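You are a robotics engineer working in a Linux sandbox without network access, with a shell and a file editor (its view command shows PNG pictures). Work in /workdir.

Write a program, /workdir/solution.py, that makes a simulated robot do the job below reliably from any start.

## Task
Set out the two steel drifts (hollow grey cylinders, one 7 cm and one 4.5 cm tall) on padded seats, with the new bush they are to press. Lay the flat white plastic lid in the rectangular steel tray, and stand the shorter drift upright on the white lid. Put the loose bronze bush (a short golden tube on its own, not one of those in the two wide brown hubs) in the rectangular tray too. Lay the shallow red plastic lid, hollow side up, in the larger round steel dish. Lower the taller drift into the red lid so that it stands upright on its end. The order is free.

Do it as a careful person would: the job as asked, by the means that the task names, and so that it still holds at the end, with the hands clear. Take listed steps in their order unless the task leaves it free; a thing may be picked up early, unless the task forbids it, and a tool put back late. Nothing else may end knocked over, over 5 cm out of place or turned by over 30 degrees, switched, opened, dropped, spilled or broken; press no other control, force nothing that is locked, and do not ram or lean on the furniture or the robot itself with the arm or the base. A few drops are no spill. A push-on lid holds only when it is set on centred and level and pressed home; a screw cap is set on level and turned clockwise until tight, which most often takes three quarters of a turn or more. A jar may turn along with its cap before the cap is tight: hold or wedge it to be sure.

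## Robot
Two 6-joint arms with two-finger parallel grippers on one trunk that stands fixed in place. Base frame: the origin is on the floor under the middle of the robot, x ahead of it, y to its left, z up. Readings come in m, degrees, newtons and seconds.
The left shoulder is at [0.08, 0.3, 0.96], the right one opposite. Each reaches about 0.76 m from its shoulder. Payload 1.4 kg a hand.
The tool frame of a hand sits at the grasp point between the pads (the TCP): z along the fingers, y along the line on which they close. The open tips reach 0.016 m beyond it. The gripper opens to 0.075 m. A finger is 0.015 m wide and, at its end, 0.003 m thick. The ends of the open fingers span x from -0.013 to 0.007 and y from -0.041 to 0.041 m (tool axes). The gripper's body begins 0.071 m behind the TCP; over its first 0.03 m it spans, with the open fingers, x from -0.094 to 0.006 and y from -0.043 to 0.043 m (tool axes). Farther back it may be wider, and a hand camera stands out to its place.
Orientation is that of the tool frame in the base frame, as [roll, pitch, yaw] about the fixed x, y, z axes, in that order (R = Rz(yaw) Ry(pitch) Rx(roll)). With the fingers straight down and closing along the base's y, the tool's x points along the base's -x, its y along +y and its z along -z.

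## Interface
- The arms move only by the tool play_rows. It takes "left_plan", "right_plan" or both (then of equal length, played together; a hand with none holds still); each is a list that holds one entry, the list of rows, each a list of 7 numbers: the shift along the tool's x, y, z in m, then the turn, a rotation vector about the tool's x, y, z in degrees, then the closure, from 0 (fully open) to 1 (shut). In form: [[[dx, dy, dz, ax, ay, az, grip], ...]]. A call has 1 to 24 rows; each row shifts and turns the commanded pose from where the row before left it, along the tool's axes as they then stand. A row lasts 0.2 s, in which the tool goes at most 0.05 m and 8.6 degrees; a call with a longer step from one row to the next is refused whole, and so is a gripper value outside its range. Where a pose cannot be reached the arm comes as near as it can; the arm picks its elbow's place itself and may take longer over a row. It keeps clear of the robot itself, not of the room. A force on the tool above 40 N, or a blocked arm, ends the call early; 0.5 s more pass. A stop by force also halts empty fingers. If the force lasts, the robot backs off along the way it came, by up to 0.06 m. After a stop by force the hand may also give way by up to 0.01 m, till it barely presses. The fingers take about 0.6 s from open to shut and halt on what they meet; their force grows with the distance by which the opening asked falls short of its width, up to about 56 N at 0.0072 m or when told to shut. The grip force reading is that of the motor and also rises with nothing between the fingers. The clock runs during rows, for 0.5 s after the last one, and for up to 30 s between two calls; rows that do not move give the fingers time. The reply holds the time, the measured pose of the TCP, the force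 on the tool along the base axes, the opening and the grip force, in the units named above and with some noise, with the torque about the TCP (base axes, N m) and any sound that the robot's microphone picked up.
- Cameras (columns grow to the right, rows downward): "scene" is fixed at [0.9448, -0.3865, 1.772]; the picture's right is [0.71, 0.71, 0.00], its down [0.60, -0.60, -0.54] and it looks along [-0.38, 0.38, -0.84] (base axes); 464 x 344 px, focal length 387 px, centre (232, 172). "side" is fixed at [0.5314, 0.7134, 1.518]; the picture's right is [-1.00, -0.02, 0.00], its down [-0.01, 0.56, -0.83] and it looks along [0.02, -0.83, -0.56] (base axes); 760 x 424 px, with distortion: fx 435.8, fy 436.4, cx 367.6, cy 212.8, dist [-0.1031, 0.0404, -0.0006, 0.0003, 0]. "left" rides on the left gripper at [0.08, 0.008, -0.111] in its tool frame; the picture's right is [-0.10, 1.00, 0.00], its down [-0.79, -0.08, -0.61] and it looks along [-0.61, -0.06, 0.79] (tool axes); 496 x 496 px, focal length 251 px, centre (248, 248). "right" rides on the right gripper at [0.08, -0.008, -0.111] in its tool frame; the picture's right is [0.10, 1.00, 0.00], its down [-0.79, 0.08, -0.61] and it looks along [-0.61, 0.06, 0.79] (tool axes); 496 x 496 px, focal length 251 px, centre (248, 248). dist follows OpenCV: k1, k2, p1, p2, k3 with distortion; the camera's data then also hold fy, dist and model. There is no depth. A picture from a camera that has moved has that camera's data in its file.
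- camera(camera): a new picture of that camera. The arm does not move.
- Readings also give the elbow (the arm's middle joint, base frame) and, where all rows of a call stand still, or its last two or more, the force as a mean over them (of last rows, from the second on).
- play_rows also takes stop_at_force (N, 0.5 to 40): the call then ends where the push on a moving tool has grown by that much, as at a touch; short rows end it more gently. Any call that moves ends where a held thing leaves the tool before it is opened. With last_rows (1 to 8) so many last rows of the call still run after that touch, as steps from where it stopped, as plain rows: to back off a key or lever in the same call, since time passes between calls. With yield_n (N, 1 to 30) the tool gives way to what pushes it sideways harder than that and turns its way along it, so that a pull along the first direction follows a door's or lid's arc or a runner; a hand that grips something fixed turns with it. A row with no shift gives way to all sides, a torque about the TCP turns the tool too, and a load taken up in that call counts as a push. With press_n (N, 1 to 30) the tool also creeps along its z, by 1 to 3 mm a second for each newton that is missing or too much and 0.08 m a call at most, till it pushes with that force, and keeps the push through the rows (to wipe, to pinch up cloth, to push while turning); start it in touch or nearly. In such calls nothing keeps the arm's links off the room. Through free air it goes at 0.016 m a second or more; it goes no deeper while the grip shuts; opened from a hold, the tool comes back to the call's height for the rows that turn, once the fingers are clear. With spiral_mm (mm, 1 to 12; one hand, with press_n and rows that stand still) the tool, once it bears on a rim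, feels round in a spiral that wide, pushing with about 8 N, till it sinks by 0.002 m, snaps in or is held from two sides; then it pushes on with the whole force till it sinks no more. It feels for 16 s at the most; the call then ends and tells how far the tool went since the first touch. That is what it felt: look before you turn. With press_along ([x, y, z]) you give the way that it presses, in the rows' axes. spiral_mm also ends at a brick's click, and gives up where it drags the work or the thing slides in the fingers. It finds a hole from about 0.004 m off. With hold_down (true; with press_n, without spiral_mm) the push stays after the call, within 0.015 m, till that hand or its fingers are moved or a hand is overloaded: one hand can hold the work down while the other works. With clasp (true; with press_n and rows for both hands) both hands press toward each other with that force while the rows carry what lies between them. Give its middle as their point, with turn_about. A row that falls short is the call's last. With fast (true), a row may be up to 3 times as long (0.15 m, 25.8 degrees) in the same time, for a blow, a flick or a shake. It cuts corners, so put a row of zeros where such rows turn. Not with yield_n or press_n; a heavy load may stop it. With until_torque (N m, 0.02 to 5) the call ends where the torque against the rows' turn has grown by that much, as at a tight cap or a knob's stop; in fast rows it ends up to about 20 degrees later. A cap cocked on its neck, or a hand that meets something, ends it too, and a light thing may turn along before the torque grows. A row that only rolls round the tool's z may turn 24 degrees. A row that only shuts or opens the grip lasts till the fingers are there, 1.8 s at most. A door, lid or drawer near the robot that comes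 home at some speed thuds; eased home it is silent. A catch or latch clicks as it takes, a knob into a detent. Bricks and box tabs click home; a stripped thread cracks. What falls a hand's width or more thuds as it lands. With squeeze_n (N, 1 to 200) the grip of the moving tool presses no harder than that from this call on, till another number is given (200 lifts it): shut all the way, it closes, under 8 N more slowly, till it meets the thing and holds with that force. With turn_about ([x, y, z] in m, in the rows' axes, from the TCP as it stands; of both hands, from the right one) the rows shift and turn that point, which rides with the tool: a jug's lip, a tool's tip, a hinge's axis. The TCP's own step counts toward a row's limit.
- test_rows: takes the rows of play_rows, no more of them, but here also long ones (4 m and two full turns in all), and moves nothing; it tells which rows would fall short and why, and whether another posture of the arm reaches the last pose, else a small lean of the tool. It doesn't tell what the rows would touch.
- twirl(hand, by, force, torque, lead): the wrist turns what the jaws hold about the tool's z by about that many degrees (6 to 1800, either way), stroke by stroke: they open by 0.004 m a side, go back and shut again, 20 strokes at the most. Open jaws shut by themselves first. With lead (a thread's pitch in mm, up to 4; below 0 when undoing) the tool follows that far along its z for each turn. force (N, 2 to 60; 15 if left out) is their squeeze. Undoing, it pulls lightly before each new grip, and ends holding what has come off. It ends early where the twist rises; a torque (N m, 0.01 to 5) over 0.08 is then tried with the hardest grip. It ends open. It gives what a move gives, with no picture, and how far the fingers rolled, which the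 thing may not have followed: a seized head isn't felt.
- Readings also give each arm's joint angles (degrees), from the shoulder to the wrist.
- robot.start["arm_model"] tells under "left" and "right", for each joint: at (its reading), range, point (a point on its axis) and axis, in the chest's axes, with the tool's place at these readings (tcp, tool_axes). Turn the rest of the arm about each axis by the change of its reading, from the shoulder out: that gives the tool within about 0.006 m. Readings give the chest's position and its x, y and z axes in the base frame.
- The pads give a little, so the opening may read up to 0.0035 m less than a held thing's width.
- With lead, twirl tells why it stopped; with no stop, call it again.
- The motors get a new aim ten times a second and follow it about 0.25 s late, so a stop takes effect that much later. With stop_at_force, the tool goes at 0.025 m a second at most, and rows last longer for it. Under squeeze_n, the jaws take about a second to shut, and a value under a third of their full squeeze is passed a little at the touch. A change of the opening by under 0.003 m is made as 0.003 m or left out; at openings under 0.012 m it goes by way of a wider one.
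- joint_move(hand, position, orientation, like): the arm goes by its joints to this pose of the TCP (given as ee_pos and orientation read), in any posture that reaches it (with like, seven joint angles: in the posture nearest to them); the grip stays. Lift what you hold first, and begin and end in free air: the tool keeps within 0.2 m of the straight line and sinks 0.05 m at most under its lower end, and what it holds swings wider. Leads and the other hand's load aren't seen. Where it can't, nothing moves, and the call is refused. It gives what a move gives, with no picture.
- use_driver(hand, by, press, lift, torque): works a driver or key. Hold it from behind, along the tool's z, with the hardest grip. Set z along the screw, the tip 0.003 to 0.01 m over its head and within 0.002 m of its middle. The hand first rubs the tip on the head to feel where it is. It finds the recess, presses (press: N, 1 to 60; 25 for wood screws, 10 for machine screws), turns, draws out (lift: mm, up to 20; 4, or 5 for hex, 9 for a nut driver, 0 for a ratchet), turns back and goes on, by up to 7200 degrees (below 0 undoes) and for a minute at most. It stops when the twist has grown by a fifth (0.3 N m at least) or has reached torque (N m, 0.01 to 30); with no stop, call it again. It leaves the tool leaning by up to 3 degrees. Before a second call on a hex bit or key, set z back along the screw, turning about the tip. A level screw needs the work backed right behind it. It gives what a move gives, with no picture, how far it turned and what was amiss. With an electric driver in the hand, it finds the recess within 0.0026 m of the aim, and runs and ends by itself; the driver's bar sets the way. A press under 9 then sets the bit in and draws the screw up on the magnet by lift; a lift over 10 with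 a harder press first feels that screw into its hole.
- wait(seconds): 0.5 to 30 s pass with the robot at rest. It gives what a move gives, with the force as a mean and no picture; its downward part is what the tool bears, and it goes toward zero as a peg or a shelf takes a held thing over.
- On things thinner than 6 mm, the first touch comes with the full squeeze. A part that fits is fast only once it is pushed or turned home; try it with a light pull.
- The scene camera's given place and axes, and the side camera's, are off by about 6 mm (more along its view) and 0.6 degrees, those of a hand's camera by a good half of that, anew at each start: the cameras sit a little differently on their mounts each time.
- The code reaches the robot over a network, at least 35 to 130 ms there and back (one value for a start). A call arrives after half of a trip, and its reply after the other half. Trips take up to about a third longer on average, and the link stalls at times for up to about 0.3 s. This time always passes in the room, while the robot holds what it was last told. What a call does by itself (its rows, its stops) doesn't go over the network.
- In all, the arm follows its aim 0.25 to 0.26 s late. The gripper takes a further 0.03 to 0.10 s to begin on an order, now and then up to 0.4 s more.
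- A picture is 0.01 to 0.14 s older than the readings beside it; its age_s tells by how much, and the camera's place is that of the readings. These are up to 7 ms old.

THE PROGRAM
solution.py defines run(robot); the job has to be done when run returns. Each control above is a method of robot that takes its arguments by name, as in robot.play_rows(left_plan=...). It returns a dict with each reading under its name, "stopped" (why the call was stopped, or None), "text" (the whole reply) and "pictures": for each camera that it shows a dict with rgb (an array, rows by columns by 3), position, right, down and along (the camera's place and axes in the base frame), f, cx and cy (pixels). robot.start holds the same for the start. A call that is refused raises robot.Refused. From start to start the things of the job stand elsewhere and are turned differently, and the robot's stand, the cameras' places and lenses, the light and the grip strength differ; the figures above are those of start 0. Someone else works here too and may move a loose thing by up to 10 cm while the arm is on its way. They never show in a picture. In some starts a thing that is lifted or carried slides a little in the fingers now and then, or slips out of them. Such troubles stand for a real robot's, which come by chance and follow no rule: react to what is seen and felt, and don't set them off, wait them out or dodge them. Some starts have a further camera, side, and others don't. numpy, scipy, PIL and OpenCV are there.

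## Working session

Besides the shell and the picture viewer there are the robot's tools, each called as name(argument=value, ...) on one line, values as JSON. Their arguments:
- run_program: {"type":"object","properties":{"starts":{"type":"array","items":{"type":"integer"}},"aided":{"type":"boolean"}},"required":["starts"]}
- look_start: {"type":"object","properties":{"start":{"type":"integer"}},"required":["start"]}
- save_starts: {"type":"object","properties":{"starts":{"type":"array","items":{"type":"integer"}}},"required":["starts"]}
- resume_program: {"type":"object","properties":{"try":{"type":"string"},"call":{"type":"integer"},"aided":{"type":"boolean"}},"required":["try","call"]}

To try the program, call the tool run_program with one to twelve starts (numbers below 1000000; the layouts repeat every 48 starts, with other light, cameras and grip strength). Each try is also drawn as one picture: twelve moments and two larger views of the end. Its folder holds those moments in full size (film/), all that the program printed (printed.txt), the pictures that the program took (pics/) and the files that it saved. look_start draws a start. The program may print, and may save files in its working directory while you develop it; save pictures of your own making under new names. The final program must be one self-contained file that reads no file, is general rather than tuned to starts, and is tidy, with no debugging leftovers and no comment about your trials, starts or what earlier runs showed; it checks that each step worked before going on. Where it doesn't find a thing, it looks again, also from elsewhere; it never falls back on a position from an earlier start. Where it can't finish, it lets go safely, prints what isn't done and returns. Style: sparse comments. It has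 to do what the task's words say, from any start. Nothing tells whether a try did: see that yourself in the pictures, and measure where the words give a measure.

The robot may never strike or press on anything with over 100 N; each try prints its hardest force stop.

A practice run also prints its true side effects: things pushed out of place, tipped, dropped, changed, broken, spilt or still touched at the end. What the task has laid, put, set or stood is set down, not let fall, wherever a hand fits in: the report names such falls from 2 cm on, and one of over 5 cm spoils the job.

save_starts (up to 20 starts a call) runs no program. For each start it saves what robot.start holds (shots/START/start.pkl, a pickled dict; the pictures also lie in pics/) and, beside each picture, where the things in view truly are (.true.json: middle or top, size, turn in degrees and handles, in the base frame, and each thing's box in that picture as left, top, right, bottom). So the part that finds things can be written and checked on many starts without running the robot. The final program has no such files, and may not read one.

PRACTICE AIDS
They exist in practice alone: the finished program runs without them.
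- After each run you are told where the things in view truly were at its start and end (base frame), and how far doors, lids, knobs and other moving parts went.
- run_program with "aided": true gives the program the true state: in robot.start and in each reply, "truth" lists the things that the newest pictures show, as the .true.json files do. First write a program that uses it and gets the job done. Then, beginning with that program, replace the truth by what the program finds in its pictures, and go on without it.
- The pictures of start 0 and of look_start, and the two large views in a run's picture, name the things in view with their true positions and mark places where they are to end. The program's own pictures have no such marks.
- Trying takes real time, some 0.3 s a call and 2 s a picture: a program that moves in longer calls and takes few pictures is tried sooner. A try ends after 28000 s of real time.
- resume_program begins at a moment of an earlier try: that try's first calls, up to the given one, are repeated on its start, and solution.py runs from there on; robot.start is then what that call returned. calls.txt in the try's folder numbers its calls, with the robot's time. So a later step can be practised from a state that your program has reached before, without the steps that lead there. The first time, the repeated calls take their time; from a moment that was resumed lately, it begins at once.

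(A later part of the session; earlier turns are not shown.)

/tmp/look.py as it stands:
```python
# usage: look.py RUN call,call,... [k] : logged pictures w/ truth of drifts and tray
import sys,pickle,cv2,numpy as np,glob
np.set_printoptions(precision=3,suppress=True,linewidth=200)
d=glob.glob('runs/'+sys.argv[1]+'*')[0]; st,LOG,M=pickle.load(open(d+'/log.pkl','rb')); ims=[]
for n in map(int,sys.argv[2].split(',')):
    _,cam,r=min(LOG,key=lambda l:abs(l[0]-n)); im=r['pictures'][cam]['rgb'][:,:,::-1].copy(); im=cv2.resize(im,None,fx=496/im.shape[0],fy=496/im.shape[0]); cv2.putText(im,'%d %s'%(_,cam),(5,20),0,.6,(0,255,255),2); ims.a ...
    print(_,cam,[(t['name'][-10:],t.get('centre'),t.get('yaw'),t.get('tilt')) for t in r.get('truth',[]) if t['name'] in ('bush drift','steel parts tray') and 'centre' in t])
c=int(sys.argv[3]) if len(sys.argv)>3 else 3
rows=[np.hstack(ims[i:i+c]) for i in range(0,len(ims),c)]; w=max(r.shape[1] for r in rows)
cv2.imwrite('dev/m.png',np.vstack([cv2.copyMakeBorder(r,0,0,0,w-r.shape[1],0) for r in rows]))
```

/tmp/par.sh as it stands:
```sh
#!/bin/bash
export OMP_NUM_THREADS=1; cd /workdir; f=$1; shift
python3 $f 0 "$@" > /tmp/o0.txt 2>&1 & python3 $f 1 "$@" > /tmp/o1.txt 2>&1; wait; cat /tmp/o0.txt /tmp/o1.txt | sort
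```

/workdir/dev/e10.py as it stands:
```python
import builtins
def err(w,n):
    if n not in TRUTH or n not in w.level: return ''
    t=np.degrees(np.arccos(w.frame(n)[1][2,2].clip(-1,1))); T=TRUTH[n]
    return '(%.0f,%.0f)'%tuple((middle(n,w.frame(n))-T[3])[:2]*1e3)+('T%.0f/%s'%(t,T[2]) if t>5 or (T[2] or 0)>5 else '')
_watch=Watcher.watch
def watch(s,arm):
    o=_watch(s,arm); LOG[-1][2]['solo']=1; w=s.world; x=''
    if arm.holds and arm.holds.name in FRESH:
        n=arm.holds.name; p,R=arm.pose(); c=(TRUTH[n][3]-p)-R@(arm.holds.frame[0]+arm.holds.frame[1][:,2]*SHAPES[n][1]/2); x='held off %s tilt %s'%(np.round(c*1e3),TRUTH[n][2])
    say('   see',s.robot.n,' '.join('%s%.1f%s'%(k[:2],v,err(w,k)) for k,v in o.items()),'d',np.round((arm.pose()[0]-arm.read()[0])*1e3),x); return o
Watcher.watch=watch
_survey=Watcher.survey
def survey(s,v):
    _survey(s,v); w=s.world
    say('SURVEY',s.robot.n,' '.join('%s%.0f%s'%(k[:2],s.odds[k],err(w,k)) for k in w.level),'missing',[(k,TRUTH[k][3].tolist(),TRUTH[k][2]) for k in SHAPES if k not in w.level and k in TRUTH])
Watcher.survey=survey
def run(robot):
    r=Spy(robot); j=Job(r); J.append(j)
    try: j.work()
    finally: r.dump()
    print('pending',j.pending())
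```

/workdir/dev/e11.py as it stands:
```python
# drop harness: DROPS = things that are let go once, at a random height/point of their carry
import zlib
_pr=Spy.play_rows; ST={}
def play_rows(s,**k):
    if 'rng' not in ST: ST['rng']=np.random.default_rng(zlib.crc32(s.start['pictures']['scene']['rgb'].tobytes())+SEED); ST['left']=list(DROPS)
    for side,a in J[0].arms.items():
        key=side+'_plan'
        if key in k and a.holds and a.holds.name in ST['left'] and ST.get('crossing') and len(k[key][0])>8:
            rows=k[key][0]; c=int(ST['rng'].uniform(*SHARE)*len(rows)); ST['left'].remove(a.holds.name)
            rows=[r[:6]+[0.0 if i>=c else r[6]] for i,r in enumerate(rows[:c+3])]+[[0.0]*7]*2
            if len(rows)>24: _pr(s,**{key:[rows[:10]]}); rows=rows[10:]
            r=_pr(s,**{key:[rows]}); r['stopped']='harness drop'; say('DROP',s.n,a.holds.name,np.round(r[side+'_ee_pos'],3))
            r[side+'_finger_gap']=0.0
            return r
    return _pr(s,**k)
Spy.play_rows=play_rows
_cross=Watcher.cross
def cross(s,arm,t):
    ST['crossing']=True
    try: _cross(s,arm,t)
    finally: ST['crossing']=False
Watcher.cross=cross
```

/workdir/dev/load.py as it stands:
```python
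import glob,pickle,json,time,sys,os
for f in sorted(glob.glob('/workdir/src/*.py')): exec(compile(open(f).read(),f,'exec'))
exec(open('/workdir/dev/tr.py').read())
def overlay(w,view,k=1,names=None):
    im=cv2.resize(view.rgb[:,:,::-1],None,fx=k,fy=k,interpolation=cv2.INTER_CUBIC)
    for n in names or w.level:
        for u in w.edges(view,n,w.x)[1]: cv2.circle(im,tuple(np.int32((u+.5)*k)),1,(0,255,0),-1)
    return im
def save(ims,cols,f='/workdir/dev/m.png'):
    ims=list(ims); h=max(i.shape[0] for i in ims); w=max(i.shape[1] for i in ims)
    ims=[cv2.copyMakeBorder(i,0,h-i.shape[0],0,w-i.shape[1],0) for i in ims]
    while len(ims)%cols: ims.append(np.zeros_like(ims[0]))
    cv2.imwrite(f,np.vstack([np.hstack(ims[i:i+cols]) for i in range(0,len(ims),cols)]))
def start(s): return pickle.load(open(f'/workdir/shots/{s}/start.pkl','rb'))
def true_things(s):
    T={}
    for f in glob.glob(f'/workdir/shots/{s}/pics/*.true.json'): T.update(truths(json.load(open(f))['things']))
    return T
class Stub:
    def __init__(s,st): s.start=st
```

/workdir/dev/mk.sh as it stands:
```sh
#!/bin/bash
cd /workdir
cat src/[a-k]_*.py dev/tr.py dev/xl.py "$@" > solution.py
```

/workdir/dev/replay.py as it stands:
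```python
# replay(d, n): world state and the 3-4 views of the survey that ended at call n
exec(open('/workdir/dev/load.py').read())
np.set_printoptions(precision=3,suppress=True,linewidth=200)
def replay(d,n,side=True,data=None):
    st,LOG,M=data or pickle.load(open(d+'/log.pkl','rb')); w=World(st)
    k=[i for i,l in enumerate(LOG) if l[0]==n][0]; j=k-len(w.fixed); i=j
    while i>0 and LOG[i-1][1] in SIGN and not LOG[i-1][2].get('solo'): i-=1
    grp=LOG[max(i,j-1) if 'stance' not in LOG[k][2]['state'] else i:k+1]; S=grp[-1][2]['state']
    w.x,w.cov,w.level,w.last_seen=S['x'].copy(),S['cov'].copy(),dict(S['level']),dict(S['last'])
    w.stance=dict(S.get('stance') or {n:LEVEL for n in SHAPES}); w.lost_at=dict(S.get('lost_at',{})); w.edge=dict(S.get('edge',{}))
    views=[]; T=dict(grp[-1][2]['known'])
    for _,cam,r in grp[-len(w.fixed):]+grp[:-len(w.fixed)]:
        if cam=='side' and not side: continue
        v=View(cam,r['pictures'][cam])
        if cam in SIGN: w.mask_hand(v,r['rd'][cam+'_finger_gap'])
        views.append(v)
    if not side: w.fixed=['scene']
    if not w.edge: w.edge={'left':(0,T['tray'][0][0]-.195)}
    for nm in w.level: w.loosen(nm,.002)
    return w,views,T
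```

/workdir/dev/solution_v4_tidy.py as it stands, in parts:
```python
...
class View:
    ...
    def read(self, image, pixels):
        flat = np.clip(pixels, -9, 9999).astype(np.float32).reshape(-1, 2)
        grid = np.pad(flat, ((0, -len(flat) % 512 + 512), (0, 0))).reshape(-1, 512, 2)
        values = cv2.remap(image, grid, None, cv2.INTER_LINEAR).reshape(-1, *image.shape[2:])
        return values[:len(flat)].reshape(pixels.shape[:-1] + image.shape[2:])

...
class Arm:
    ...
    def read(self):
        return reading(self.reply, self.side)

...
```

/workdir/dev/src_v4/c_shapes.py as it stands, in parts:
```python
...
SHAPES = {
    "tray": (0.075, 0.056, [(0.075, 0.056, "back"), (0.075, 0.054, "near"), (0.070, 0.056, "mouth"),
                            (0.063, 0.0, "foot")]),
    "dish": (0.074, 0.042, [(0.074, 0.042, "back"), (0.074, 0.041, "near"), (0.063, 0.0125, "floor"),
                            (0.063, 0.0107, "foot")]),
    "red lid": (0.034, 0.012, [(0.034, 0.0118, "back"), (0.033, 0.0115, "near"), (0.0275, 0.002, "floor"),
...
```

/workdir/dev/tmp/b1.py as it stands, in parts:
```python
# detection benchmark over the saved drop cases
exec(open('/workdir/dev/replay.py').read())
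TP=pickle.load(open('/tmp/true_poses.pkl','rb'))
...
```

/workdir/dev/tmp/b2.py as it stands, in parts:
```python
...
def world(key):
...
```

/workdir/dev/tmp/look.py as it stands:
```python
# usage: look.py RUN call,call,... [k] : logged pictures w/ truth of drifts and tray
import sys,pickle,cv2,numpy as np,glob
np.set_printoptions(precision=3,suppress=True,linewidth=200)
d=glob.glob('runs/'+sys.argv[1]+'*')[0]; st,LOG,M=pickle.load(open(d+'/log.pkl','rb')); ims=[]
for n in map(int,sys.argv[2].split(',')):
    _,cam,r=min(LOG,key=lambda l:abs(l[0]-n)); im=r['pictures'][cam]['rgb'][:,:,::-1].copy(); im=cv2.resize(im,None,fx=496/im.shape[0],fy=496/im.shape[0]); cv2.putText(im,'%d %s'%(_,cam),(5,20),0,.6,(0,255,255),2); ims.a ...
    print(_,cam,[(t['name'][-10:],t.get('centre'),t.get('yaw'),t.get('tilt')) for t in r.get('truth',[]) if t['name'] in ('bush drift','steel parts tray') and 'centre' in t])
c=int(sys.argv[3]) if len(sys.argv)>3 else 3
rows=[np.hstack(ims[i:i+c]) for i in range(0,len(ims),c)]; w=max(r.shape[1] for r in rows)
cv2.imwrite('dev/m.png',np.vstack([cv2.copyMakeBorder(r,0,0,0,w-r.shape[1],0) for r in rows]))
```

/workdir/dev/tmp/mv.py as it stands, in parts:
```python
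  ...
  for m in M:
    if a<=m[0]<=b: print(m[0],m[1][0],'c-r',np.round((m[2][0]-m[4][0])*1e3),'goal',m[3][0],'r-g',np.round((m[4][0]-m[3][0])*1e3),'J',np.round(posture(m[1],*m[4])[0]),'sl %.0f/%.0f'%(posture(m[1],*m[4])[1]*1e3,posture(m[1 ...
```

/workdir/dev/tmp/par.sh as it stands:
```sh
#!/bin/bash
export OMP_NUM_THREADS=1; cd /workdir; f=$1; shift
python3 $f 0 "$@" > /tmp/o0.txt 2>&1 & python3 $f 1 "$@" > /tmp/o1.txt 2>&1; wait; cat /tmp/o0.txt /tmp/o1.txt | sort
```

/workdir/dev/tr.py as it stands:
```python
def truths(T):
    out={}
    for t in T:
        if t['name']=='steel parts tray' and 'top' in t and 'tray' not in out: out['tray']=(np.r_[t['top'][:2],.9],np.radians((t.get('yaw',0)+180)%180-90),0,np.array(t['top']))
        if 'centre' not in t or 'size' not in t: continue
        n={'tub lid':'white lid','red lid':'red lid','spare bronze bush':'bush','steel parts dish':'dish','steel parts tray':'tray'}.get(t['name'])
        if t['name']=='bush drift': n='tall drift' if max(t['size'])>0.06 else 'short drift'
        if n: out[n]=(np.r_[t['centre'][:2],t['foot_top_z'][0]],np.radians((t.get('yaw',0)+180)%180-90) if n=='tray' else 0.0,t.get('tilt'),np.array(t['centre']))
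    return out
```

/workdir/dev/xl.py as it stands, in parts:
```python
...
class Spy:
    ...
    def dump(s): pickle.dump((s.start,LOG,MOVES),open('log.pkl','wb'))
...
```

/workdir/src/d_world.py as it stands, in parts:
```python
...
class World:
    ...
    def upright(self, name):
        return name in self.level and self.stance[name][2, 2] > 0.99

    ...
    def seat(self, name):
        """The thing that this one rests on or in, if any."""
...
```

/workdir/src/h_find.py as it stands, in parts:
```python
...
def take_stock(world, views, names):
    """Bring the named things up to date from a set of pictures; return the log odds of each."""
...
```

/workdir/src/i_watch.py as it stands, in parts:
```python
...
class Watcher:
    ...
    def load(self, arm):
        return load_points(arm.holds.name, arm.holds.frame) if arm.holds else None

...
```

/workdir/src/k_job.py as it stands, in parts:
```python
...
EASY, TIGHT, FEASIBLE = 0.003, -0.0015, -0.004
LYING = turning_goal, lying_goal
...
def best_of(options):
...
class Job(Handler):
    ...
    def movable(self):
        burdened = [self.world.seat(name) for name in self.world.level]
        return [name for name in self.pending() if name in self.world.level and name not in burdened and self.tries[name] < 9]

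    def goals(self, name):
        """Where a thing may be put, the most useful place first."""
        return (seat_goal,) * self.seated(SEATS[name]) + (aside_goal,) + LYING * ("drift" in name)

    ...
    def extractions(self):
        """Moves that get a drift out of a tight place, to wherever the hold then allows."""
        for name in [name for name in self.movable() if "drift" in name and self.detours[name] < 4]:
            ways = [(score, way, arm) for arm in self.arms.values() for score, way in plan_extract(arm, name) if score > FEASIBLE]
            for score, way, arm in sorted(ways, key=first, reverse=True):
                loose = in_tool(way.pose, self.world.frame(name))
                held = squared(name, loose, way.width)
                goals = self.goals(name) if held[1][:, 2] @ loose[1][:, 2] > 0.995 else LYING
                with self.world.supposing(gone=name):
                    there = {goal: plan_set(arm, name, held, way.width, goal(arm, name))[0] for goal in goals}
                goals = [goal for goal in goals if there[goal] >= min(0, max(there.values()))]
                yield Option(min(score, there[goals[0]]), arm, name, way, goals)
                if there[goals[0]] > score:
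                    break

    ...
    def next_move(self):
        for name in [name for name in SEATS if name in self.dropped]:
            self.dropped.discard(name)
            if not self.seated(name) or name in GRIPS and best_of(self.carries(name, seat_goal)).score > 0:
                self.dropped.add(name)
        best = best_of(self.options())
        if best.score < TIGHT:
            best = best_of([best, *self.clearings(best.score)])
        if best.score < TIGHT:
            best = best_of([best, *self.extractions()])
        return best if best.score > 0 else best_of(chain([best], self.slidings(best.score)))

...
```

```bash
cd /workdir && pkill -f "par.sh"; pkill -f "/tmp/b[23].py"; python3 - <<'E'
def sub(p,a,b,n=1):
    p='/workdir/src/'+p; s=open(p).read(); assert a in s,(p,a); open(p,'w').write(s.replace(a,b) if n==0 else s.replace(a,b,n))
sub('k_job.py','''        for name in [name for name in self.movable() if "drift" in name and self.detours[name] < 4]:
            ways =''','''        for name in [name for name in self.movable() if "drift" in name and self.detours[name] < 4]:
            idle = self.world.upright(name) and not self.world.seat(name)
            if idle and seat_goal not in self.goals(name):
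                continue
            ways =''')
sub('k_job.py','''                goals = self.goals(name) if held[1][:, 2] @ loose[1][:, 2] > 0.995 else LYING
''','''                goals = (seat_goal,) if idle else self.goals(name) if held[1][:, 2] @ loose[1][:, 2] > 0.995 else LYING
''')
sub('k_job.py','''        if best.score < TIGHT:
            best = best_of([best, *self.extractions()])
        return best if best.score > 0 else''','''        if best.score < 0:
            best = best_of([best, *self.extractions()])
        return best if best.score > 0 else''')
E
nohup sh -c "/tmp/par.sh /tmp/b3.py > /tmp/b3.out; /tmp/par.sh /tmp/b2.py > /tmp/b2.out" > /dev/null 2>&1 &
sleep 575; cat /tmp/b3.out /tmp/o0.txt /tmp/o1.txt | cut -c1-260
```

```text
100:215 OK  0.68 sh [-0.049  0.025] az0 t0 ta [-0.042 -0.01 ] az-164 t63  taL lyin 1.9/psi28 t45 sk34 | taL turn 4.3/psi70 t20 | taL seat 12.0/psi61 t29 | shR asid 1.5/psi42 t42 g | shR seat 11.7/psi55 t55 24s
100:293 OK  0.67 ta [-0.044 -0.011] az-164 t63  taL lyin 0.9/psi29 t44 sk19 | taL turn 4.3/psi70 t20 | taL seat 12.0/psi61 t29 13s
101:245 OK  0.68 sh [-0.042  0.058] az-78 t89  shR turn -3.1/psi90 t45 ends sk27 g | shR seat 10.4/psi61 t31 71s
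101:279 BAD 0.67 sh [-0.046  0.061] az88 t89  STUCK -5.2 82s
103:227 OK  0.59 sh [-0.047  0.035] az0 t0 ta [0.001 0.008] az56 t86  shR seat 3.8/psi29 t29 | taR lyin 6.0/psi146 t60 | taR asid 7.8/psi90 t0 | taL seat 12.0/psi49 t49 25s
103:329 OK  0.56 ta [0.001 0.006] az55 t86  taR lyin 5.9/psi147 t61 | taR asid 6.4/psi90 t10 | taL seat 12.0/psi49 t49 11s
104:195 OK  0.68 sh [-0.04  -0.021] az-52 t89 ta [-0.037 -0.013] az-165 t66  taL lyin 6.0/psi30 t37 | taL turn 4.3/psi70 t20 | taL seat 12.0/psi61 t29 | SLIDE trayr [-0.064 -0.028] -2.5 | shR turn 1.5/psi90 t28 ends sk32 | shR seat 12.0/psi61 t29 | BACK 9.2 10
104:223 BAD 0.67 sh [ 0.013 -0.074] az39 t89 ta [-0.032 -0.011] az-165 t65  taL lyin 6.0/psi29 t37 | taL turn 4.3/psi70 t20 | taL seat 12.0/psi61 t29 | STUCK -5.1 94s
105:246 OK  0.72 sh [-0.048  0.054] az0 t0  SLIDE trayr [-0.028 -0.01 ] -3.2 | buR seat -1.2/psi61 t61 | shR seat -1.4/psi50 t50 g 139s
105:294 OK  0.72 sh [-0.015  0.071] az0 t0  SLIDE trayr [-0.03  0.  ] -3.0 | buR seat -1.0/psi55 t55 | shR seat -2.0/psi57 t57 g 122s
106:339 OK  0.68 sh [-0.04  0.02] az104 t89  shR turn 0.1/psi90 t39 ends sk16 | shR seat 12.0/psi61 t29 9s
107:294 OK  0.67 sh [-0.045  0.042] az161 t89  SLIDE trayr [-0.066 -0.024] 0.4 | shR turn 4.4/psi66 t31 sk24 | shR seat 12.0/psi61 t29 | BACK 9.6 94s
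021_23_225 OK  0.67 ta [-0.014  0.002] az0 t89 reL seat 0.1/psi70 t70 g | taL lyin 4.5/psi135 t45 sk3 | taL turn 4.0/psi110 t20 | taL seat 12.0/psi61 t29 21s
021_27_279 OK  0.72 ta [-0.047  0.017] az152 t59 taR turn 1.8/psi90 t79 sk22 | taR asid 6.4/psi61 t31 | taL seat 10.9/psi70 t70 12s
025_35_200 OK  0.68 ta [0.035 0.   ] az9 t68 taL lyin 6.0/psi131 t66 | taL turn 4.0/psi110 t20 | taL seat 12.0/psi73 t17 12s
026_12_198 OK  0.73 ta [-0.011 -0.021] az-23 t89 taL lyin 1.1/psi150 t61 g | taL turn 4.0/psi110 t20 | taL seat 10.4/psi67 t25 12s
026_2_211 OK  0.68 ta [-0.   -0.03] az-19 t80 taL lyin 5.3/psi132 t56 sk2 | taL turn 4.0/psi110 t20 | taL seat 12.0/psi61 t29 12s
026_6_129 OK  0.74 ta [-0.013 -0.013] az-76 t77 taL lyin 1.9/psi135 t66 sk37 | taL turn 4.0/psi110 t20 | taL seat 10.4/psi61 t31 9s
026_9_169 OK  0.73 ta [-0.015  0.037] az-162 t89 taL turn 0.8/psi31 t60 g | taL seat 12.0/psi61 t29 6s
021_25_307 OK  0.74 ta [ 0.017 -0.005] az-38 t100 SLIDE dishl [-0.067  0.021] 0.0 | taL lyin 4.0/psi149 t49 sk1 | taL turn 4.0/psi110 t20 | taL seat 10.4/psi67 t25 | BACK 8.5 64s
021_29_261 OK  0.68 ta [-0.049 -0.003] az171 t57 taL lyin 0.5/psi36 t65 sk25 | taL seat 12.0/psi61 t29 10s
```

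```bash
cd /workdir && sleep 200; cat /tmp/b2.out | cut -c1-200 | grep -vE "OK .* [0-9]+s$" ; grep -c OK /tmp/b2.out; grep SLIDE /tmp/b2.out | cut -c1-220; cat /tmp/p.py; echo 'DROPS=["short drift","tall drift"]; SHARE=(0.75,1.0); SEED=1' > /tmp/p.py; dev/mk.sh dev/e10.py dev/e11.py /tmp/p.py; cp -r src dev/src_v5
```

```text
21
021_25_307 OK  0.74 ta [ 0.017 -0.005] az-38 t100 SLIDE dishl [-0.067  0.021] 0.0 | taL lyin 4.0/psi149 t49 sk1 | taL turn 4.0/psi110 t20 | taL seat 10.4/psi67 t25 | BACK 8.5 64s
021_27_125 OK  0.73 sh [-0.048  0.058] az0 t0 SLIDE trayr [-0.029 -0.007] -3.2 | shR asid -1.2/psi46 t46 g | shR seat 11.5/psi58 t58 69s
026_0_213 OK  0.74 ta [-0.024  0.015] az114 t90 SLIDE dishl [-0.07  0.  ] 0.9 | reL seat 1.3/psi73 t73 g | taL turn 0.2/psi45 t45 sk19 | taL seat 12.0/psi61 t29 | BACK 6.5 111s
DROPS=['tall drift','short drift']; SHARE=(0.75,1.0); SEED=1
```

run_program(starts=[100,101,104,105,106,107], aided=true)

```text
start 100: the program ran to its end; ended at 688 s after 419 calls; force stops 0; side effects: none; picture: runs/033_start100/film.png
truly, at the start (base frame, m): tub lid middle [0.536, -0.245, 0.902], turned -84.0 degrees; steel parts tray top [0.68, -0.13, 0.902], turned -90.0 degrees; bush drift middle [0.525, -0.01, 0.922], turned -170.0 degrees; spare bronze bush middle [0.54, -0.13, 0.91], turned -90.0 degrees; red lid middle [0.542, 0.197, 0.906], turned -140.0 degrees; dish top [0.68, 0.09, 0.914], turned -90.0 degrees; bush drift middle [0.561, 0.068, 0.935], turned -72.0 degrees; red lid top [0.542, 0.197, 0.904], turned -140.0 degrees; hex key middle [0.654, -0.484, 0.902], turned -175.0 degrees; steel parts tray middle [0.68, -0.13, 0.928], turned -90.0 degrees; steel parts dish middle [0.68, 0.09, 0.921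], turned -90.0 degrees; ring pliers middle [0.794, -0.478, 0.906], turned -90.0 degrees; pliers handle middle [0.781, -0.526, 0.906], turned to -0.0 degrees (shut 0.0, open 24.0); funnel middle [0.83, 0.19, 0.962], turned -90.0 degrees
truly, at the end (base frame, m): tub lid middle [0.698, -0.1, 0.906], turned -68.0 degrees; steel parts tray top [0.678, -0.13, 0.902], turned -90.0 degrees; bush drift middle [0.702, -0.093, 0.931], turned -164.0 degrees; spare bronze bush middle [0.665, -0.166, 0.914], turned -104.0 degrees; red lid middle [0.707, 0.082, 0.92], turned -141.0 degrees; dish top [0.68, 0.09, 0.914], turned -90.0 degrees; bush drift middle [0.703, 0.089, 0.953], turned 110.0 degrees; red lid top [0.707, 0.082, 0.918], turned -141.0 degrees; steel parts tray middle [0.678, -0.13, 0.928], turned -90.0 degrees; hex key middle [0.654, -0.484, 0.902], turned -175.0 degrees; steel parts dish middle [0.68, 0.09, 0.921], turned -90.0 degrees
truly, parts that move: pliers handle turns from 0 (shut) to 24 (open) degrees: -0 at the start, -0 to -0 on the way, -0 at the end; test key slides from 0 (shut) to 2 (open) mm: -0 at the start, -0 to -0 on the way, -0 at the end; tester on key slides from 0 (shut) to 2 (open) mm: -0 at the start, -0 to -0 on the way, -0 at the end
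Setback: the short drift is not where it was.
Setback: the right hand was stopped (harness drop).
Setback: the left hand was stopped (harness drop).
Setback: the short drift is not where it was.
pending []

start 101: the program ran to its end; ended at 541 s after 295 calls; force stops 0; side effects: none; picture: runs/033_start101/film.png
truly, at the start (base frame, m): tub lid middle [0.534, -0.302, 0.902], turned 159.0 degrees; steel parts tray top [0.68, -0.18, 0.902], turned -90.0 degrees; bush drift middle [0.564, -0.098, 0.922], turned -140.0 degrees; spare bronze bush middle [0.54, -0.18, 0.91], turned -90.0 degrees; red lid middle [0.608, 0.233, 0.906], turned 43.0 degrees; dish top [0.68, 0.04, 0.914], turned -90.0 degrees; bush drift middle [0.562, 0.124, 0.935], turned 143.0 degrees; red lid top [0.608, 0.233, 0.904], turned 43.0 degrees; hex key middle [0.654, -0.534, 0.902], turned -175.0 degrees; steel parts dish middle [0.68, 0.04, 0.921], turned -90.0 degrees
truly, at the end (base frame, m): tub lid middle [0.534, -0.302, 0.902], turned 159.0 degrees; steel parts tray top [0.68, -0.18, 0.902], turned -90.0 degrees; bush drift middle [0.564, -0.098, 0.922], turned -140.0 degrees; spare bronze bush middle [0.69, -0.222, 0.914], turned -138.0 degrees; red lid middle [0.708, 0.024, 0.92], turned 38.0 degrees; dish top [0.682, 0.041, 0.914], turned -87.0 degrees; bush drift middle [0.713, 0.022, 0.953], turned 22.0 degrees; red lid top [0.708, 0.024, 0.918], turned 38.0 degrees; hex key middle [0.654, -0.534, 0.902], turned -175.0 degrees; steel parts dish middle [0.682, 0.041, 0.921], turned -87.0 degrees
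truly, parts that move: test key slides from 0 (shut) to 2 (open) mm: -0 at the start, -0 to -0 on the way, -0 at the end; tester on key slides from 0 (shut) to 2 (open) mm: -0 at the start, -0 to -0 on the way, -0 at the end; bath heat key slides from 0 (shut) to 2 (open) mm: -0 at the start, -0 to -0 on the way, -0 at the end; bath start key slides from 0 (shut) to 2 (open) mm: -0 at the start, -0 to -0 on the way, -0 at the end
Setback: the bush is not where it was.
Setback: the left hand was stopped (harness drop).
pending ['white lid', 'short drift']

start 104: the program ran to its end; ended at 745 s after 422 calls; force stops 0; side effects: none; picture: runs/033_start104/film.png
truly, at the start (base frame, m): tub lid middle [0.531, -0.169, 0.902], turned 59.0 degrees; steel parts tray top [0.68, -0.03, 0.902], turned -90.0 degrees; bush drift middle [0.537, 0.028, 0.922], turned -56.0 degrees; spare bronze bush middle [0.54, -0.03, 0.91], turned -90.0 degrees; red lid middle [0.517, 0.205, 0.906], turned 17.0 degrees; dish top [0.666, 0.201, 0.914], turned -164.0 degrees; bush drift middle [0.502, 0.124, 0.935], turned 135.0 degrees; red lid top [0.517, 0.205, 0.904], turned 17.0 degrees; hex key middle [0.654, -0.384, 0.902], turned -175.0 degrees; steel parts dish middle [0.666, 0.201, 0.921], turned -164.0 degrees; ring pliers middle [0.794, -0.378, 0.906], turned -90.0 degrees; steel parts tray middle [0.68, -0.03, 0.928], turned -90.0 degrees; pliers handle middle [0.781, -0.426, 0.906], turned to -0.0 degrees (shut 0.0, open 24.0); funnel middle [0.83, 0.29, 0.962], turned -90.0 degrees
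truly, at the end (base frame, m): tub lid middle [0.672, 0.012, 0.906], turned 121.0 degrees; steel parts tray top [0.656, -0.03, 0.902], turned -84.0 degrees; bush drift middle [0.678, 0.016, 0.931], turned 138.0 degrees; spare bronze bush middle [0.663, -0.068, 0.914], turned -143.0 degrees; red lid middle [0.689, 0.221, 0.92], turned 49.0 degrees; dish top [0.666, 0.201, 0.914], turned -164.0 degrees; bush drift middle [0.691, 0.219, 0.953], turned -21.0 degrees; red lid top [0.689, 0.221, 0.918], turned 49.0 degrees; hex key middle [0.654, -0.384, 0.902], turned -175.0 degrees; steel parts dish middle [0.666, 0.201, 0.921], turned -164.0 degrees; steel parts tray middle [0.656, -0.03, 0.928], turned -84.0 degrees; ring pliers middle [0.794, -0.378, 0.906], turned -90.0 degrees
truly, parts that move: pliers handle turns from 0 (shut) to 24 (open) degrees: -0 at the start, -0 to -0 on the way, -0 at the end; test key slides from 0 (shut) to 2 (open) mm: -0 at the start, -0 to -0 on the way, -0 at the end; tester on key slides from 0 (shut) to 2 (open) mm: -0 at the start, -0 to -0 on the way, -0 at the end; bath heat key slides from 0 (shut) to 2 (open) mm: -0 at the start, -0 to -0 on the way, -0 at the end
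Setback: the white lid is not where it was.
Setback: the left hand was stopped (harness drop).
Setback: the left hand was stopped (harness drop).
Setback: the tray is not where it was.
pending []

start 105: the program ran to its end; ended at 1223 s after 603 calls; force stops 0; side effects: drift tipped; picture: runs/033_start105/film.png
truly, at the start (base frame, m): tub lid middle [0.588, -0.239, 0.902], turned 83.0 degrees; steel parts tray top [0.73, -0.08, 0.902], turned -90.0 degrees; bush drift middle [0.576, 0.009, 0.922], turned 65.0 degrees; spare bronze bush middle [0.59, -0.08, 0.91], turned -90.0 degrees; red lid middle [0.71, 0.268, 0.906], turned -92.0 degrees; dish top [0.708, 0.131, 0.914], turned -9.0 degrees; bush drift middle [0.564, 0.245, 0.935], turned -28.0 degrees; red lid top [0.71, 0.268, 0.904], turned -92.0 degrees; hex key middle [0.704, -0.434, 0.902], turned -175.0 degrees; steel parts dish middle [0.708, 0.131, 0.921], turned -9.0 degrees; steel parts tray middle [0.73, -0.08, 0.928], turned -90.0 degrees; ring pliers middle [0.844, -0.428, 0.906], turned -90.0 degrees
truly, at the end (base frame, m): tub lid middle [0.712, -0.054, 0.906], turned 88.0 degrees; steel parts tray top [0.693, -0.076, 0.902], turned -89.0 degrees; bush drift middle [0.712, -0.056, 0.931], turned -9.0 degrees; spare bronze bush middle [0.678, -0.108, 0.914], turned -101.0 degrees; red lid middle [0.718, 0.138, 0.92], turned -64.0 degrees; dish top [0.708, 0.131, 0.914], turned -9.0 degrees; bush drift middle [0.57, 0.298, 0.916], turned 5.0 degrees; red lid top [0.718, 0.138, 0.918], turned -64.0 degrees; hex key middle [0.704, -0.434, 0.902], turned -175.0 degrees; steel parts dish middle [0.708, 0.131, 0.921], turned -9.0 degrees; steel parts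 tray middle [0.693, -0.076, 0.928], turned -89.0 degrees
truly, parts that move: pliers handle turns from 0 (shut) to 24 (open) degrees: -0 at the start, -0 to -0 on the way, -0 at the end; test key slides from 0 (shut) to 2 (open) mm: -0 at the start, -0 to -0 on the way, -0 at the end; tester on key slides from 0 (shut) to 2 (open) mm: -0 at the start, -0 to -0 on the way, -0 at the end; bath start key slides from 0 (shut) to 2 (open) mm: -0 at the start, -0 to -0 on the way, -0 at the end; bath heat key slides from 0 (shut) to 2 (open) mm: -0 at the start, -0 to -0 on the way, -0 at the end
Setback: the white lid is not where it was.
Setback: the left hand was stopped (harness drop).
Setback: the right hand was stopped (harness drop).
Setback: no room to take the tall drift.
Setback: no room to take the tall drift.
Setback: no room to take the tall drift.
Setback: no room to take the tall drift.
Setback: no room to take the tall drift.
Setback: no room to take the tall drift.
Setback: the short drift is not where it was.
Setback: the tray is not where it was.
pending ['tall drift']

start 106: the program ran to its end; ended at 1545 s after 723 calls; force stops 1, the hardest at 40 N; side effects: drift tipped; dish was pushed out of place; parts tray was pushed out of place; picture: runs/033_start106/film.png
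truly, at the start (base frame, m): tub lid middle [0.526, -0.232, 0.902], turned -178.0 degrees; steel parts tray top [0.68, -0.13, 0.902], turned -90.0 degrees; bush drift middle [0.562, -0.055, 0.922], turned -5.0 degrees; spare bronze bush middle [0.54, -0.13, 0.91], turned -90.0 degrees; red lid middle [0.56, 0.228, 0.906], turned 103.0 degrees; dish top [0.68, 0.09, 0.914], turned -90.0 degrees; bush drift middle [0.505, 0.049, 0.935], turned -22.0 degrees; red lid top [0.56, 0.228, 0.904], turned 103.0 degrees; hex key middle [0.654, -0.484, 0.902], turned -175.0 degrees; steel parts tray middle [0.68, -0.13, 0.928], turned -90.0 degrees; steel parts dish middle [0.68, 0.09, 0.921], turned -90.0 degrees; ring pliers middle [0.794, -0.478, 0.906], turned -90.0 degrees; pliers handle middle [0.781, -0.526, 0.906], turned to -0.0 degrees (shut 0.0, open 24.0); funnel middle [0.83, 0.19, 0.962], turned -90.0 degrees
truly, at the end (base frame, m): tub lid middle [0.62, -0.15, 0.906], turned 172.0 degrees; steel parts tray top [0.597, -0.153, 0.902], turned -109.0 degrees; bush drift middle [0.632, -0.146, 0.931], turned -120.0 degrees; spare bronze bush middle [0.593, -0.205, 0.914], turned -132.0 degrees; red lid middle [0.717, 0.047, 0.92], turned 90.0 degrees; dish top [0.746, 0.048, 0.914], turned -74.0 degrees; bush drift middle [0.554, -0.279, 0.915], turned 80.0 degrees; red lid top [0.717, 0.047, 0.918], turned 90.0 degrees; steel parts tray middle [0.597, -0.153, 0.928], turned -109.0 degrees; hex key middle [0.654, -0.484, 0.902], turned -175.0 degrees
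truly, parts that move: pliers handle turns from 0 (shut) to 24 (open) degrees: -0 at the start, -0 to -0 on the way, -0 at the end; test key slides from 0 (shut) to 2 (open) mm: -0 at the start, -0 to -0 on the way, -0 at the end; tester on key slides from 0 (shut) to 2 (open) mm: -0 at the start, -0 to -0 on the way, -0 at the end; bath heat key slides from 0 (shut) to 2 (open) mm: -0 at the start, -0 to -0 on the way, -0 at the end
Setback: the right hand was stopped (harness drop).
Setback: the left hand was stopped (harness drop).
Setback: the left hand was stopped (stopped in row 18 (left hand): the held thing left the tool; the commanded pose is now the measured one).
Setback: the tall drift is not between the fingers.
Setback: the dish is not where it was.
Setback: the dish is not where it was.
Setback: the dish is not where it was.
Setback: the left hand was stopped (stopped in row 6 (left hand): the held thing left the tool; the commanded pose is now the measured one).
Setback: the right hand was stopped (stopped in row 5 (right hand): the held thing left the tool; the commanded pose is now the measured one).
Setback: the right hand was stopped (it did not follow).
Setback: the right hand was stopped (it did not follow).
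Setback: the right hand was stopped (stopped in row 18 (right hand): the force on the tool passed its limit at 40 N (the readings are from after the stop); the commanded pose is now the measured one).
Setback: the short drift is not between the fingers.
pending ['tall drift']

start 107: the program ran to its end; ended at 734 s after 448 calls; force stops 0; side effects: none; picture: runs/033_start107/film.png
truly, at the start (base frame, m): tub lid middle [0.55, -0.2, 0.902], turned -90.0 degrees; steel parts tray top [0.68, -0.08, 0.902], turned -90.0 degrees; bush drift middle [0.517, -0.005, 0.922], turned -125.0 degrees; spare bronze bush middle [0.54, -0.08, 0.91], turned -90.0 degrees; red lid middle [0.607, 0.351, 0.906], turned -134.0 degrees; dish top [0.68, 0.14, 0.914], turned -90.0 degrees; bush drift middle [0.514, 0.21, 0.935], turned 8.0 degrees; red lid top [0.607, 0.351, 0.904], turned -134.0 degrees; hex key middle [0.654, -0.434, 0.902], turned -175.0 degrees; steel parts dish middle [0.68, 0.14, 0.921], turned -90.0 degrees; steel parts tray middle [0.68, -0.08, 0.928], turned -90.0 degrees; ring pliers middle [0.794, -0.428, 0.906], turned -90.0 degrees; pliers handle middle [0.781, -0.476, 0.906], turned to -0.0 degrees (shut 0.0, open 24.0); funnel middle [0.83, 0.24, 0.962], turned -90.0 degrees
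truly, at the end (base frame, m): tub lid middle [0.709, -0.054, 0.906], turned -55.0 degrees; steel parts tray top [0.687, -0.081, 0.902], turned -93.0 degrees; bush drift middle [0.712, -0.047, 0.931], turned 28.0 degrees; spare bronze bush middle [0.691, -0.118, 0.914], turned -116.0 degrees; red lid middle [0.682, 0.133, 0.92], turned -150.0 degrees; dish top [0.68, 0.14, 0.914], turned -90.0 degrees; bush drift middle [0.686, 0.131, 0.953], turned 74.0 degrees; red lid top [0.682, 0.133, 0.918], turned -150.0 degrees; hex key middle [0.654, -0.434, 0.902], turned -175.0 degrees; steel parts dish middle [0.68, 0.14, 0.921], turned -90.0 degrees; steel parts tray middle [0.687, -0.081, 0.928], turned -93.0 degrees
truly, parts that move: pliers handle turns from 0 (shut) to 24 (open) degrees: -0 at the start, -0 to -0 on the way, -0 at the end; test key slides from 0 (shut) to 2 (open) mm: -0 at the start, -0 to -0 on the way, -0 at the end; tester on key slides from 0 (shut) to 2 (open) mm: -0 at the start, -0 to -0 on the way, -0 at the end; bath start key slides from 0 (shut) to 2 (open) mm: -0 at the start, -0 to -0 on the way, -0 at the end; bath heat key slides from 0 (shut) to 2 (open) mm: -0 at the start, -0 to -0 on the way, -0 at the end
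Setback: the right hand was stopped (harness drop).
Setback: the right hand was stopped (stopped in row 6 (right hand): the held thing left the tool; the commanded pose is now the measured one).
Setback: the left hand was stopped (harness drop).
pending []
```

```bash
cd /workdir; grep -E "SURVEY|SETBACK|OPTION" runs/033_start101/out.txt | cut -c1-200 | head -12; echo; grep -E "SURVEY|SETBACK|OPTION" runs/033_start105/out.txt | cut -c1-170 | sed -n '10,34p'
```

```text
SURVEY 10 tr21(1,-3) di14(-1,-2) re33(-0,-1) wh18(302,299) bu33(-0,-2) sh21(0,-2) ta20(1,-1) missing []
#10 OPTION bush right seat_goal 0.0112 [ 0.534 -0.184  0.923] az14 t49 0.0550 0.0280
#17 SETBACK the bush is not where it was
SURVEY 26 tr20(1,-4) di13(-2,-2) re34(-0,-2) wh13(302,299) sh22(-0,-3) ta18(-0,-2) bu32(2,-2) missing []
#26 OPTION bush right seat_goal 0.0104 [ 0.526 -0.135  0.923] az36 t52 0.0550 0.0280
SURVEY 63 tr18(2,-5) di13(-1,-3) re33(1,-2) wh13(303,298) sh19(1,-4) ta20(1,-3) bu33(1,-3) missing []
#63 OPTION red lid left seat_goal 0.0091 [0.603 0.232 0.918] az-7 t49 0.0750 0.0680
SURVEY 101 tr19(3,-5) di14(3,-3) wh14(303,298) sh20(2,-4) ta19(3,-3) bu34(1,-4) re29(1,-3) missing []
#101 OPTION tall drift left seat_goal 0.0115 [0.56  0.122 0.958] az-20 t58 0.0750 0.0320
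#122 SETBACK the left hand was stopped (harness drop)
SURVEY 138 tr24(2,-3) di19(1,-3) wh20(304,297) sh25(1,-5) bu44(1,-5) re16(-2,-1) ta20(2,-6)T68/65 missing []
#138 OPTION tall drift left lying_goal 0.0030 [0.646 0.076 0.953] az-17 t45 0.0637 0.0320

#131 SETBACK the left hand was stopped (harness drop)
SURVEY 144 tr20(-2,2) di16(-0,3) bu41(-3,1) sh25(-2,1) wh22(1,3) re8(-3,2) ta15(-1,2)T80/79 missing []
#144 OPTION short drift right seat_goal 0.0025 [0.568 0.007 0.935] az31 t64 0.0750 0.0360
#164 SETBACK the right hand was stopped (harness drop)
SURVEY 177 tr19(-0,3) di16(-3,3) bu42(-2,1) wh24(-0,3) re13(-1,2) ta14(-1,2)T80/79 sh9(-2,2) missing []
#177 OPTION bush right seat_goal 0.0003 [ 0.582 -0.081  0.923] az23 t49 0.0550 0.0280
SURVEY 214 tr16(-1,4) di11(-2,3) wh16(0,3) re8(-0,2) ta12(-1,1)T80/79 sh8(-2,2) bu26(-2,1) missing []
#214 OPTION tall drift left lying_goal 0.0052 [0.725 0.145 0.94 ] az-19 t59 0.0523 0.0320
SURVEY 260 tr17(0,3) di13(1,2) wh15(-1,3) re24(-0,1) sh8(-3,4) bu26(-2,2) ta17(2,0)T90/90 missing []
#260 OPTION tall drift left turning_goal 0.0040 [0.571 0.294 0.921] az1 t20 0.0750 0.0320
SURVEY 303 tr16(0,1) di13(2,2) wh15(0,4) re23(-0,2) sh8(-2,4) bu24(-2,2) ta19(-2,2)T90/90 missing []
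#303 OPTION tall drift left seat_goal 0.0120 [0.566 0.321 0.924] az-69 t31 0.0750 0.0320
#314 SETBACK no room to take the tall drift
SURVEY 324 tr16(0,-0) di14(0,2) wh14(0,5) re24(-1,2) sh5(-2,4) bu26(-2,2) ta18(-1,1)T90/90 missing []
#324 OPTION tall drift left seat_goal 0.0120 [0.566 0.321 0.924] az-69 t31 0.0750 0.0320
#332 SETBACK no room to take the tall drift
SURVEY 342 tr16(0,-0) di14(1,2) wh15(0,4) re24(-1,2) sh6(-2,4) bu25(-2,1) ta19(-1,1)T90/90 missing []
#342 OPTION tall drift left seat_goal 0.0120 [0.566 0.321 0.924] az-68 t31 0.0750 0.0320
#353 SETBACK no room to take the tall drift
SURVEY 363 tr15(-0,-1) di12(1,2) wh15(-0,3) re23(-2,3) sh6(-2,4) bu26(0,1) ta18(-1,2)T90/90 missing []
#363 OPTION tall drift left seat_goal 0.0120 [0.566 0.321 0.924] az-69 t31 0.0750 0.0320
#373 SETBACK no room to take the tall drift
SURVEY 383 tr16(-1,-1) di13(0,2) wh15(-0,4) re24(-2,2) sh6(-2,4) bu25(-1,1) ta18(-1,1)T90/90 missing []
#383 OPTION tall drift left seat_goal 0.0120 [0.566 0.321 0.924] az-68 t31 0.0750 0.0320
#391 SETBACK no room to take the tall drift
```

```bash
cd /workdir && cat > /tmp/w4.py <<'E'
exec(open('/workdir/dev/replay.py').read())
_s=search; F={}
def search(w,views,name):
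    r=_s(w,views,name); T=TT[name][3]; good=[f[0] for f in w.finds if np.linalg.norm((f[1]-T)[:2])<.02]; bad=[f for f in w.finds if np.linalg.norm((f[1]-T)[:2])>=.03]
    F[name[:2]]='%.0f/%.0f'%(max(good,default=-99),bad[0][0])+('%s'%np.round(bad[0][1][:2]-TT['tray'][3][:2],2) if bad[0][0]>max(good,default=-99)-8 else '')+'v%d'%len(views); return r
ds=sorted(d for p in sys.argv[2:] for d in glob.glob('runs/'+p+'*'))
for d in ds[int(sys.argv[1])::2]:
    f='/tmp/cs/first_%s.fs'%d[5:]
    if not os.path.exists(f):
        st,LOG,M=pickle.load(open(d+'/log.pkl','rb')); pickle.dump((st,LOG[:4],None),open(f,'wb'))
    data=pickle.load(open(f,'rb'))
    for side in eval(os.environ.get('SIDE','(True,)')):
        w,views,TT=replay(d,data[1][-1][0],side=side,data=data); w.edge={}; F.clear(); take_stock(w,views,list(SHAPES))
        print(d[5:],'S' if side else '-',' '.join(k+v for k,v in F.items()),flush=True)
E
timeout 570 /tmp/par.sh /tmp/w4.py 033 029 030; rm -f dev/m.png; python3 /tmp/look.py 033_start101 4,7,9,10 4 >/dev/null
```

```text
029_start204 S tr11/-3v2 di10/-4v2 re34/-2v4 wh13/1v4 bu38/0v4 sh22/-4v4 ta30/-2v4
029_start205 S tr15/-4v2 di22/-2v2 re37/1v4 wh21/1v4 bu32/-6v4 sh25/-3v4 ta23/1v4
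029_start206 S tr14/-3v2 di15/-7v2 re36/1v4 wh19/14[0.16 0.18]v4 bu31/0v4 sh22/-4v4 ta27/-2v4
029_start207 S tr11/-8v2 di9/-2v2 re29/2v4 wh21/6v4 bu42/-3v4 sh21/-0v4 ta24/0v4
029_start208 S tr12/-1v2 di13/-4v2 re31/-5v4 wh16/4v4 bu37/0v4 sh22/-6v4 ta24/1v4
029_start209 S tr11/-6v2 di11/-5v2 re32/-4v4 wh25/0v4 bu42/-4v4 sh22/-5v4 ta21/-2v4
029_start210 S tr14/-2v2 di14/-4v2 re32/-3v4 wh21/11v4 bu40/-9v4 sh27/-4v4 ta17/-0v4
029_start211 S tr13/-5v2 di6/-5v2 re34/-6v4 wh20/-2v4 bu41/-3v4 sh20/-4v4 ta21/-1v4
029_start212 S tr14/-13v2 di11/-5v2 re39/7v4 wh26/14v4 bu32/-0v4 sh19/-2v4 ta25/0v4
029_start213 S tr13/1v2 di20/0v2 re35/0v4 wh22/2v4 bu31/0v4 sh24/-1v4 ta30/2v4
029_start214 S tr15/-7v2 di18/-0v2 re40/5v4 wh19/11v4 bu34/-6v4 sh22/5v4 ta26/-1v4
029_start215 S tr9/0v2 di6/-3v2 re25/-2v4 wh29/13v4 bu30/-4v4 sh23/-6v4 ta14/2v4
030_start216 S tr10/-7v2 di14/-2v2 re36/0v4 wh31/-3v4 bu42/0v4 sh24/-5v4 ta22/1v4
030_start217 S tr12/-13v2 di11/-4v2 re28/-5v4 wh24/3v4 bu50/0v4 sh20/-6v4 ta18/-0v4
030_start218 S tr12/-4v2 di11/-6v2 re36/-3v4 wh26/13v4 bu31/-9v4 sh19/-6v4 ta14/1v4
030_start219 S tr12/-7v2 di11/-6v2 re31/-7v4 wh21/3v4 bu46/-8v4 sh23/-1v4 ta19/-1v4
030_start220 S tr10/-1v2 di12/-7v2 re41/-16v4 wh15/2v4 bu32/-7v4 sh23/-2v4 ta34/0v4
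030_start221 S tr10/-6v2 di10/-4v2 re32/-3v4 wh20/10v4 bu39/-0v4 sh18/-1v4 ta25/1v4
030_start222 S tr16/-9v2 di14/-5v2 re38/-8v4 wh29/0v4 bu37/-3v4 sh16/-3v4 ta20/-0v4
030_start223 S tr7/-3v2 di8/-6v2 re32/-7v4 wh21/-2v4 bu42/0v4 sh13/-5v4 ta18/-2v4
030_start224 S tr11/-3v2 di10/-9v2 re31/3v4 wh22/15[0.16 0.17]v4 bu33/-2v4 sh24/-4v4 ta11/1v4
030_start225 S tr13/-2v2 di14/-2v2 re31/2v4 wh25/12v4 bu50/0v4 sh25/-3v4 ta17/0v4
030_start226 S tr11/-7v2 di12/-5v2 re34/7v4 wh20/11v4 bu36/0v4 sh13/-3v4 ta21/-0v4
030_start227 S tr13/-6v2 di18/-4v2 re29/7v4 wh17/6v4 bu32/0v4 sh24/0v4 ta29/0v4
033_start100 S tr11/-2v2 di12/-4v2 re30/-2v4 wh21/6v4 bu41/-12v4 sh25/-4v4 ta20/0v4
033_start101 S tr11/-0v2 di11/-10v2 re28/4v4 wh19/19[0.16 0.18]v4 bu33/0v4 sh20/-4v4 ta19/-0v4
033_start104 S tr12/-8v2 di12/-1v2 re19/-2v4 wh25/6v4 bu43/0v4 sh19/2v4 ta23/0v4
033_start105 S tr6/-11v2 di9/-2v2 re23/0v4 wh31/-0v4 bu40/-9v4 sh20/-3v4 ta14/3v4
033_start106 S tr13/-6v2 di16/-3v2 re34/1v4 wh18/7v4 bu39/0v4 sh18/0v4 ta26/1v4
033_start107 S tr13/-5v2 di12/-2v2 re30/5v4 wh24/11v4 bu36/-6v4 sh25/1v4 ta21/-1v4
```

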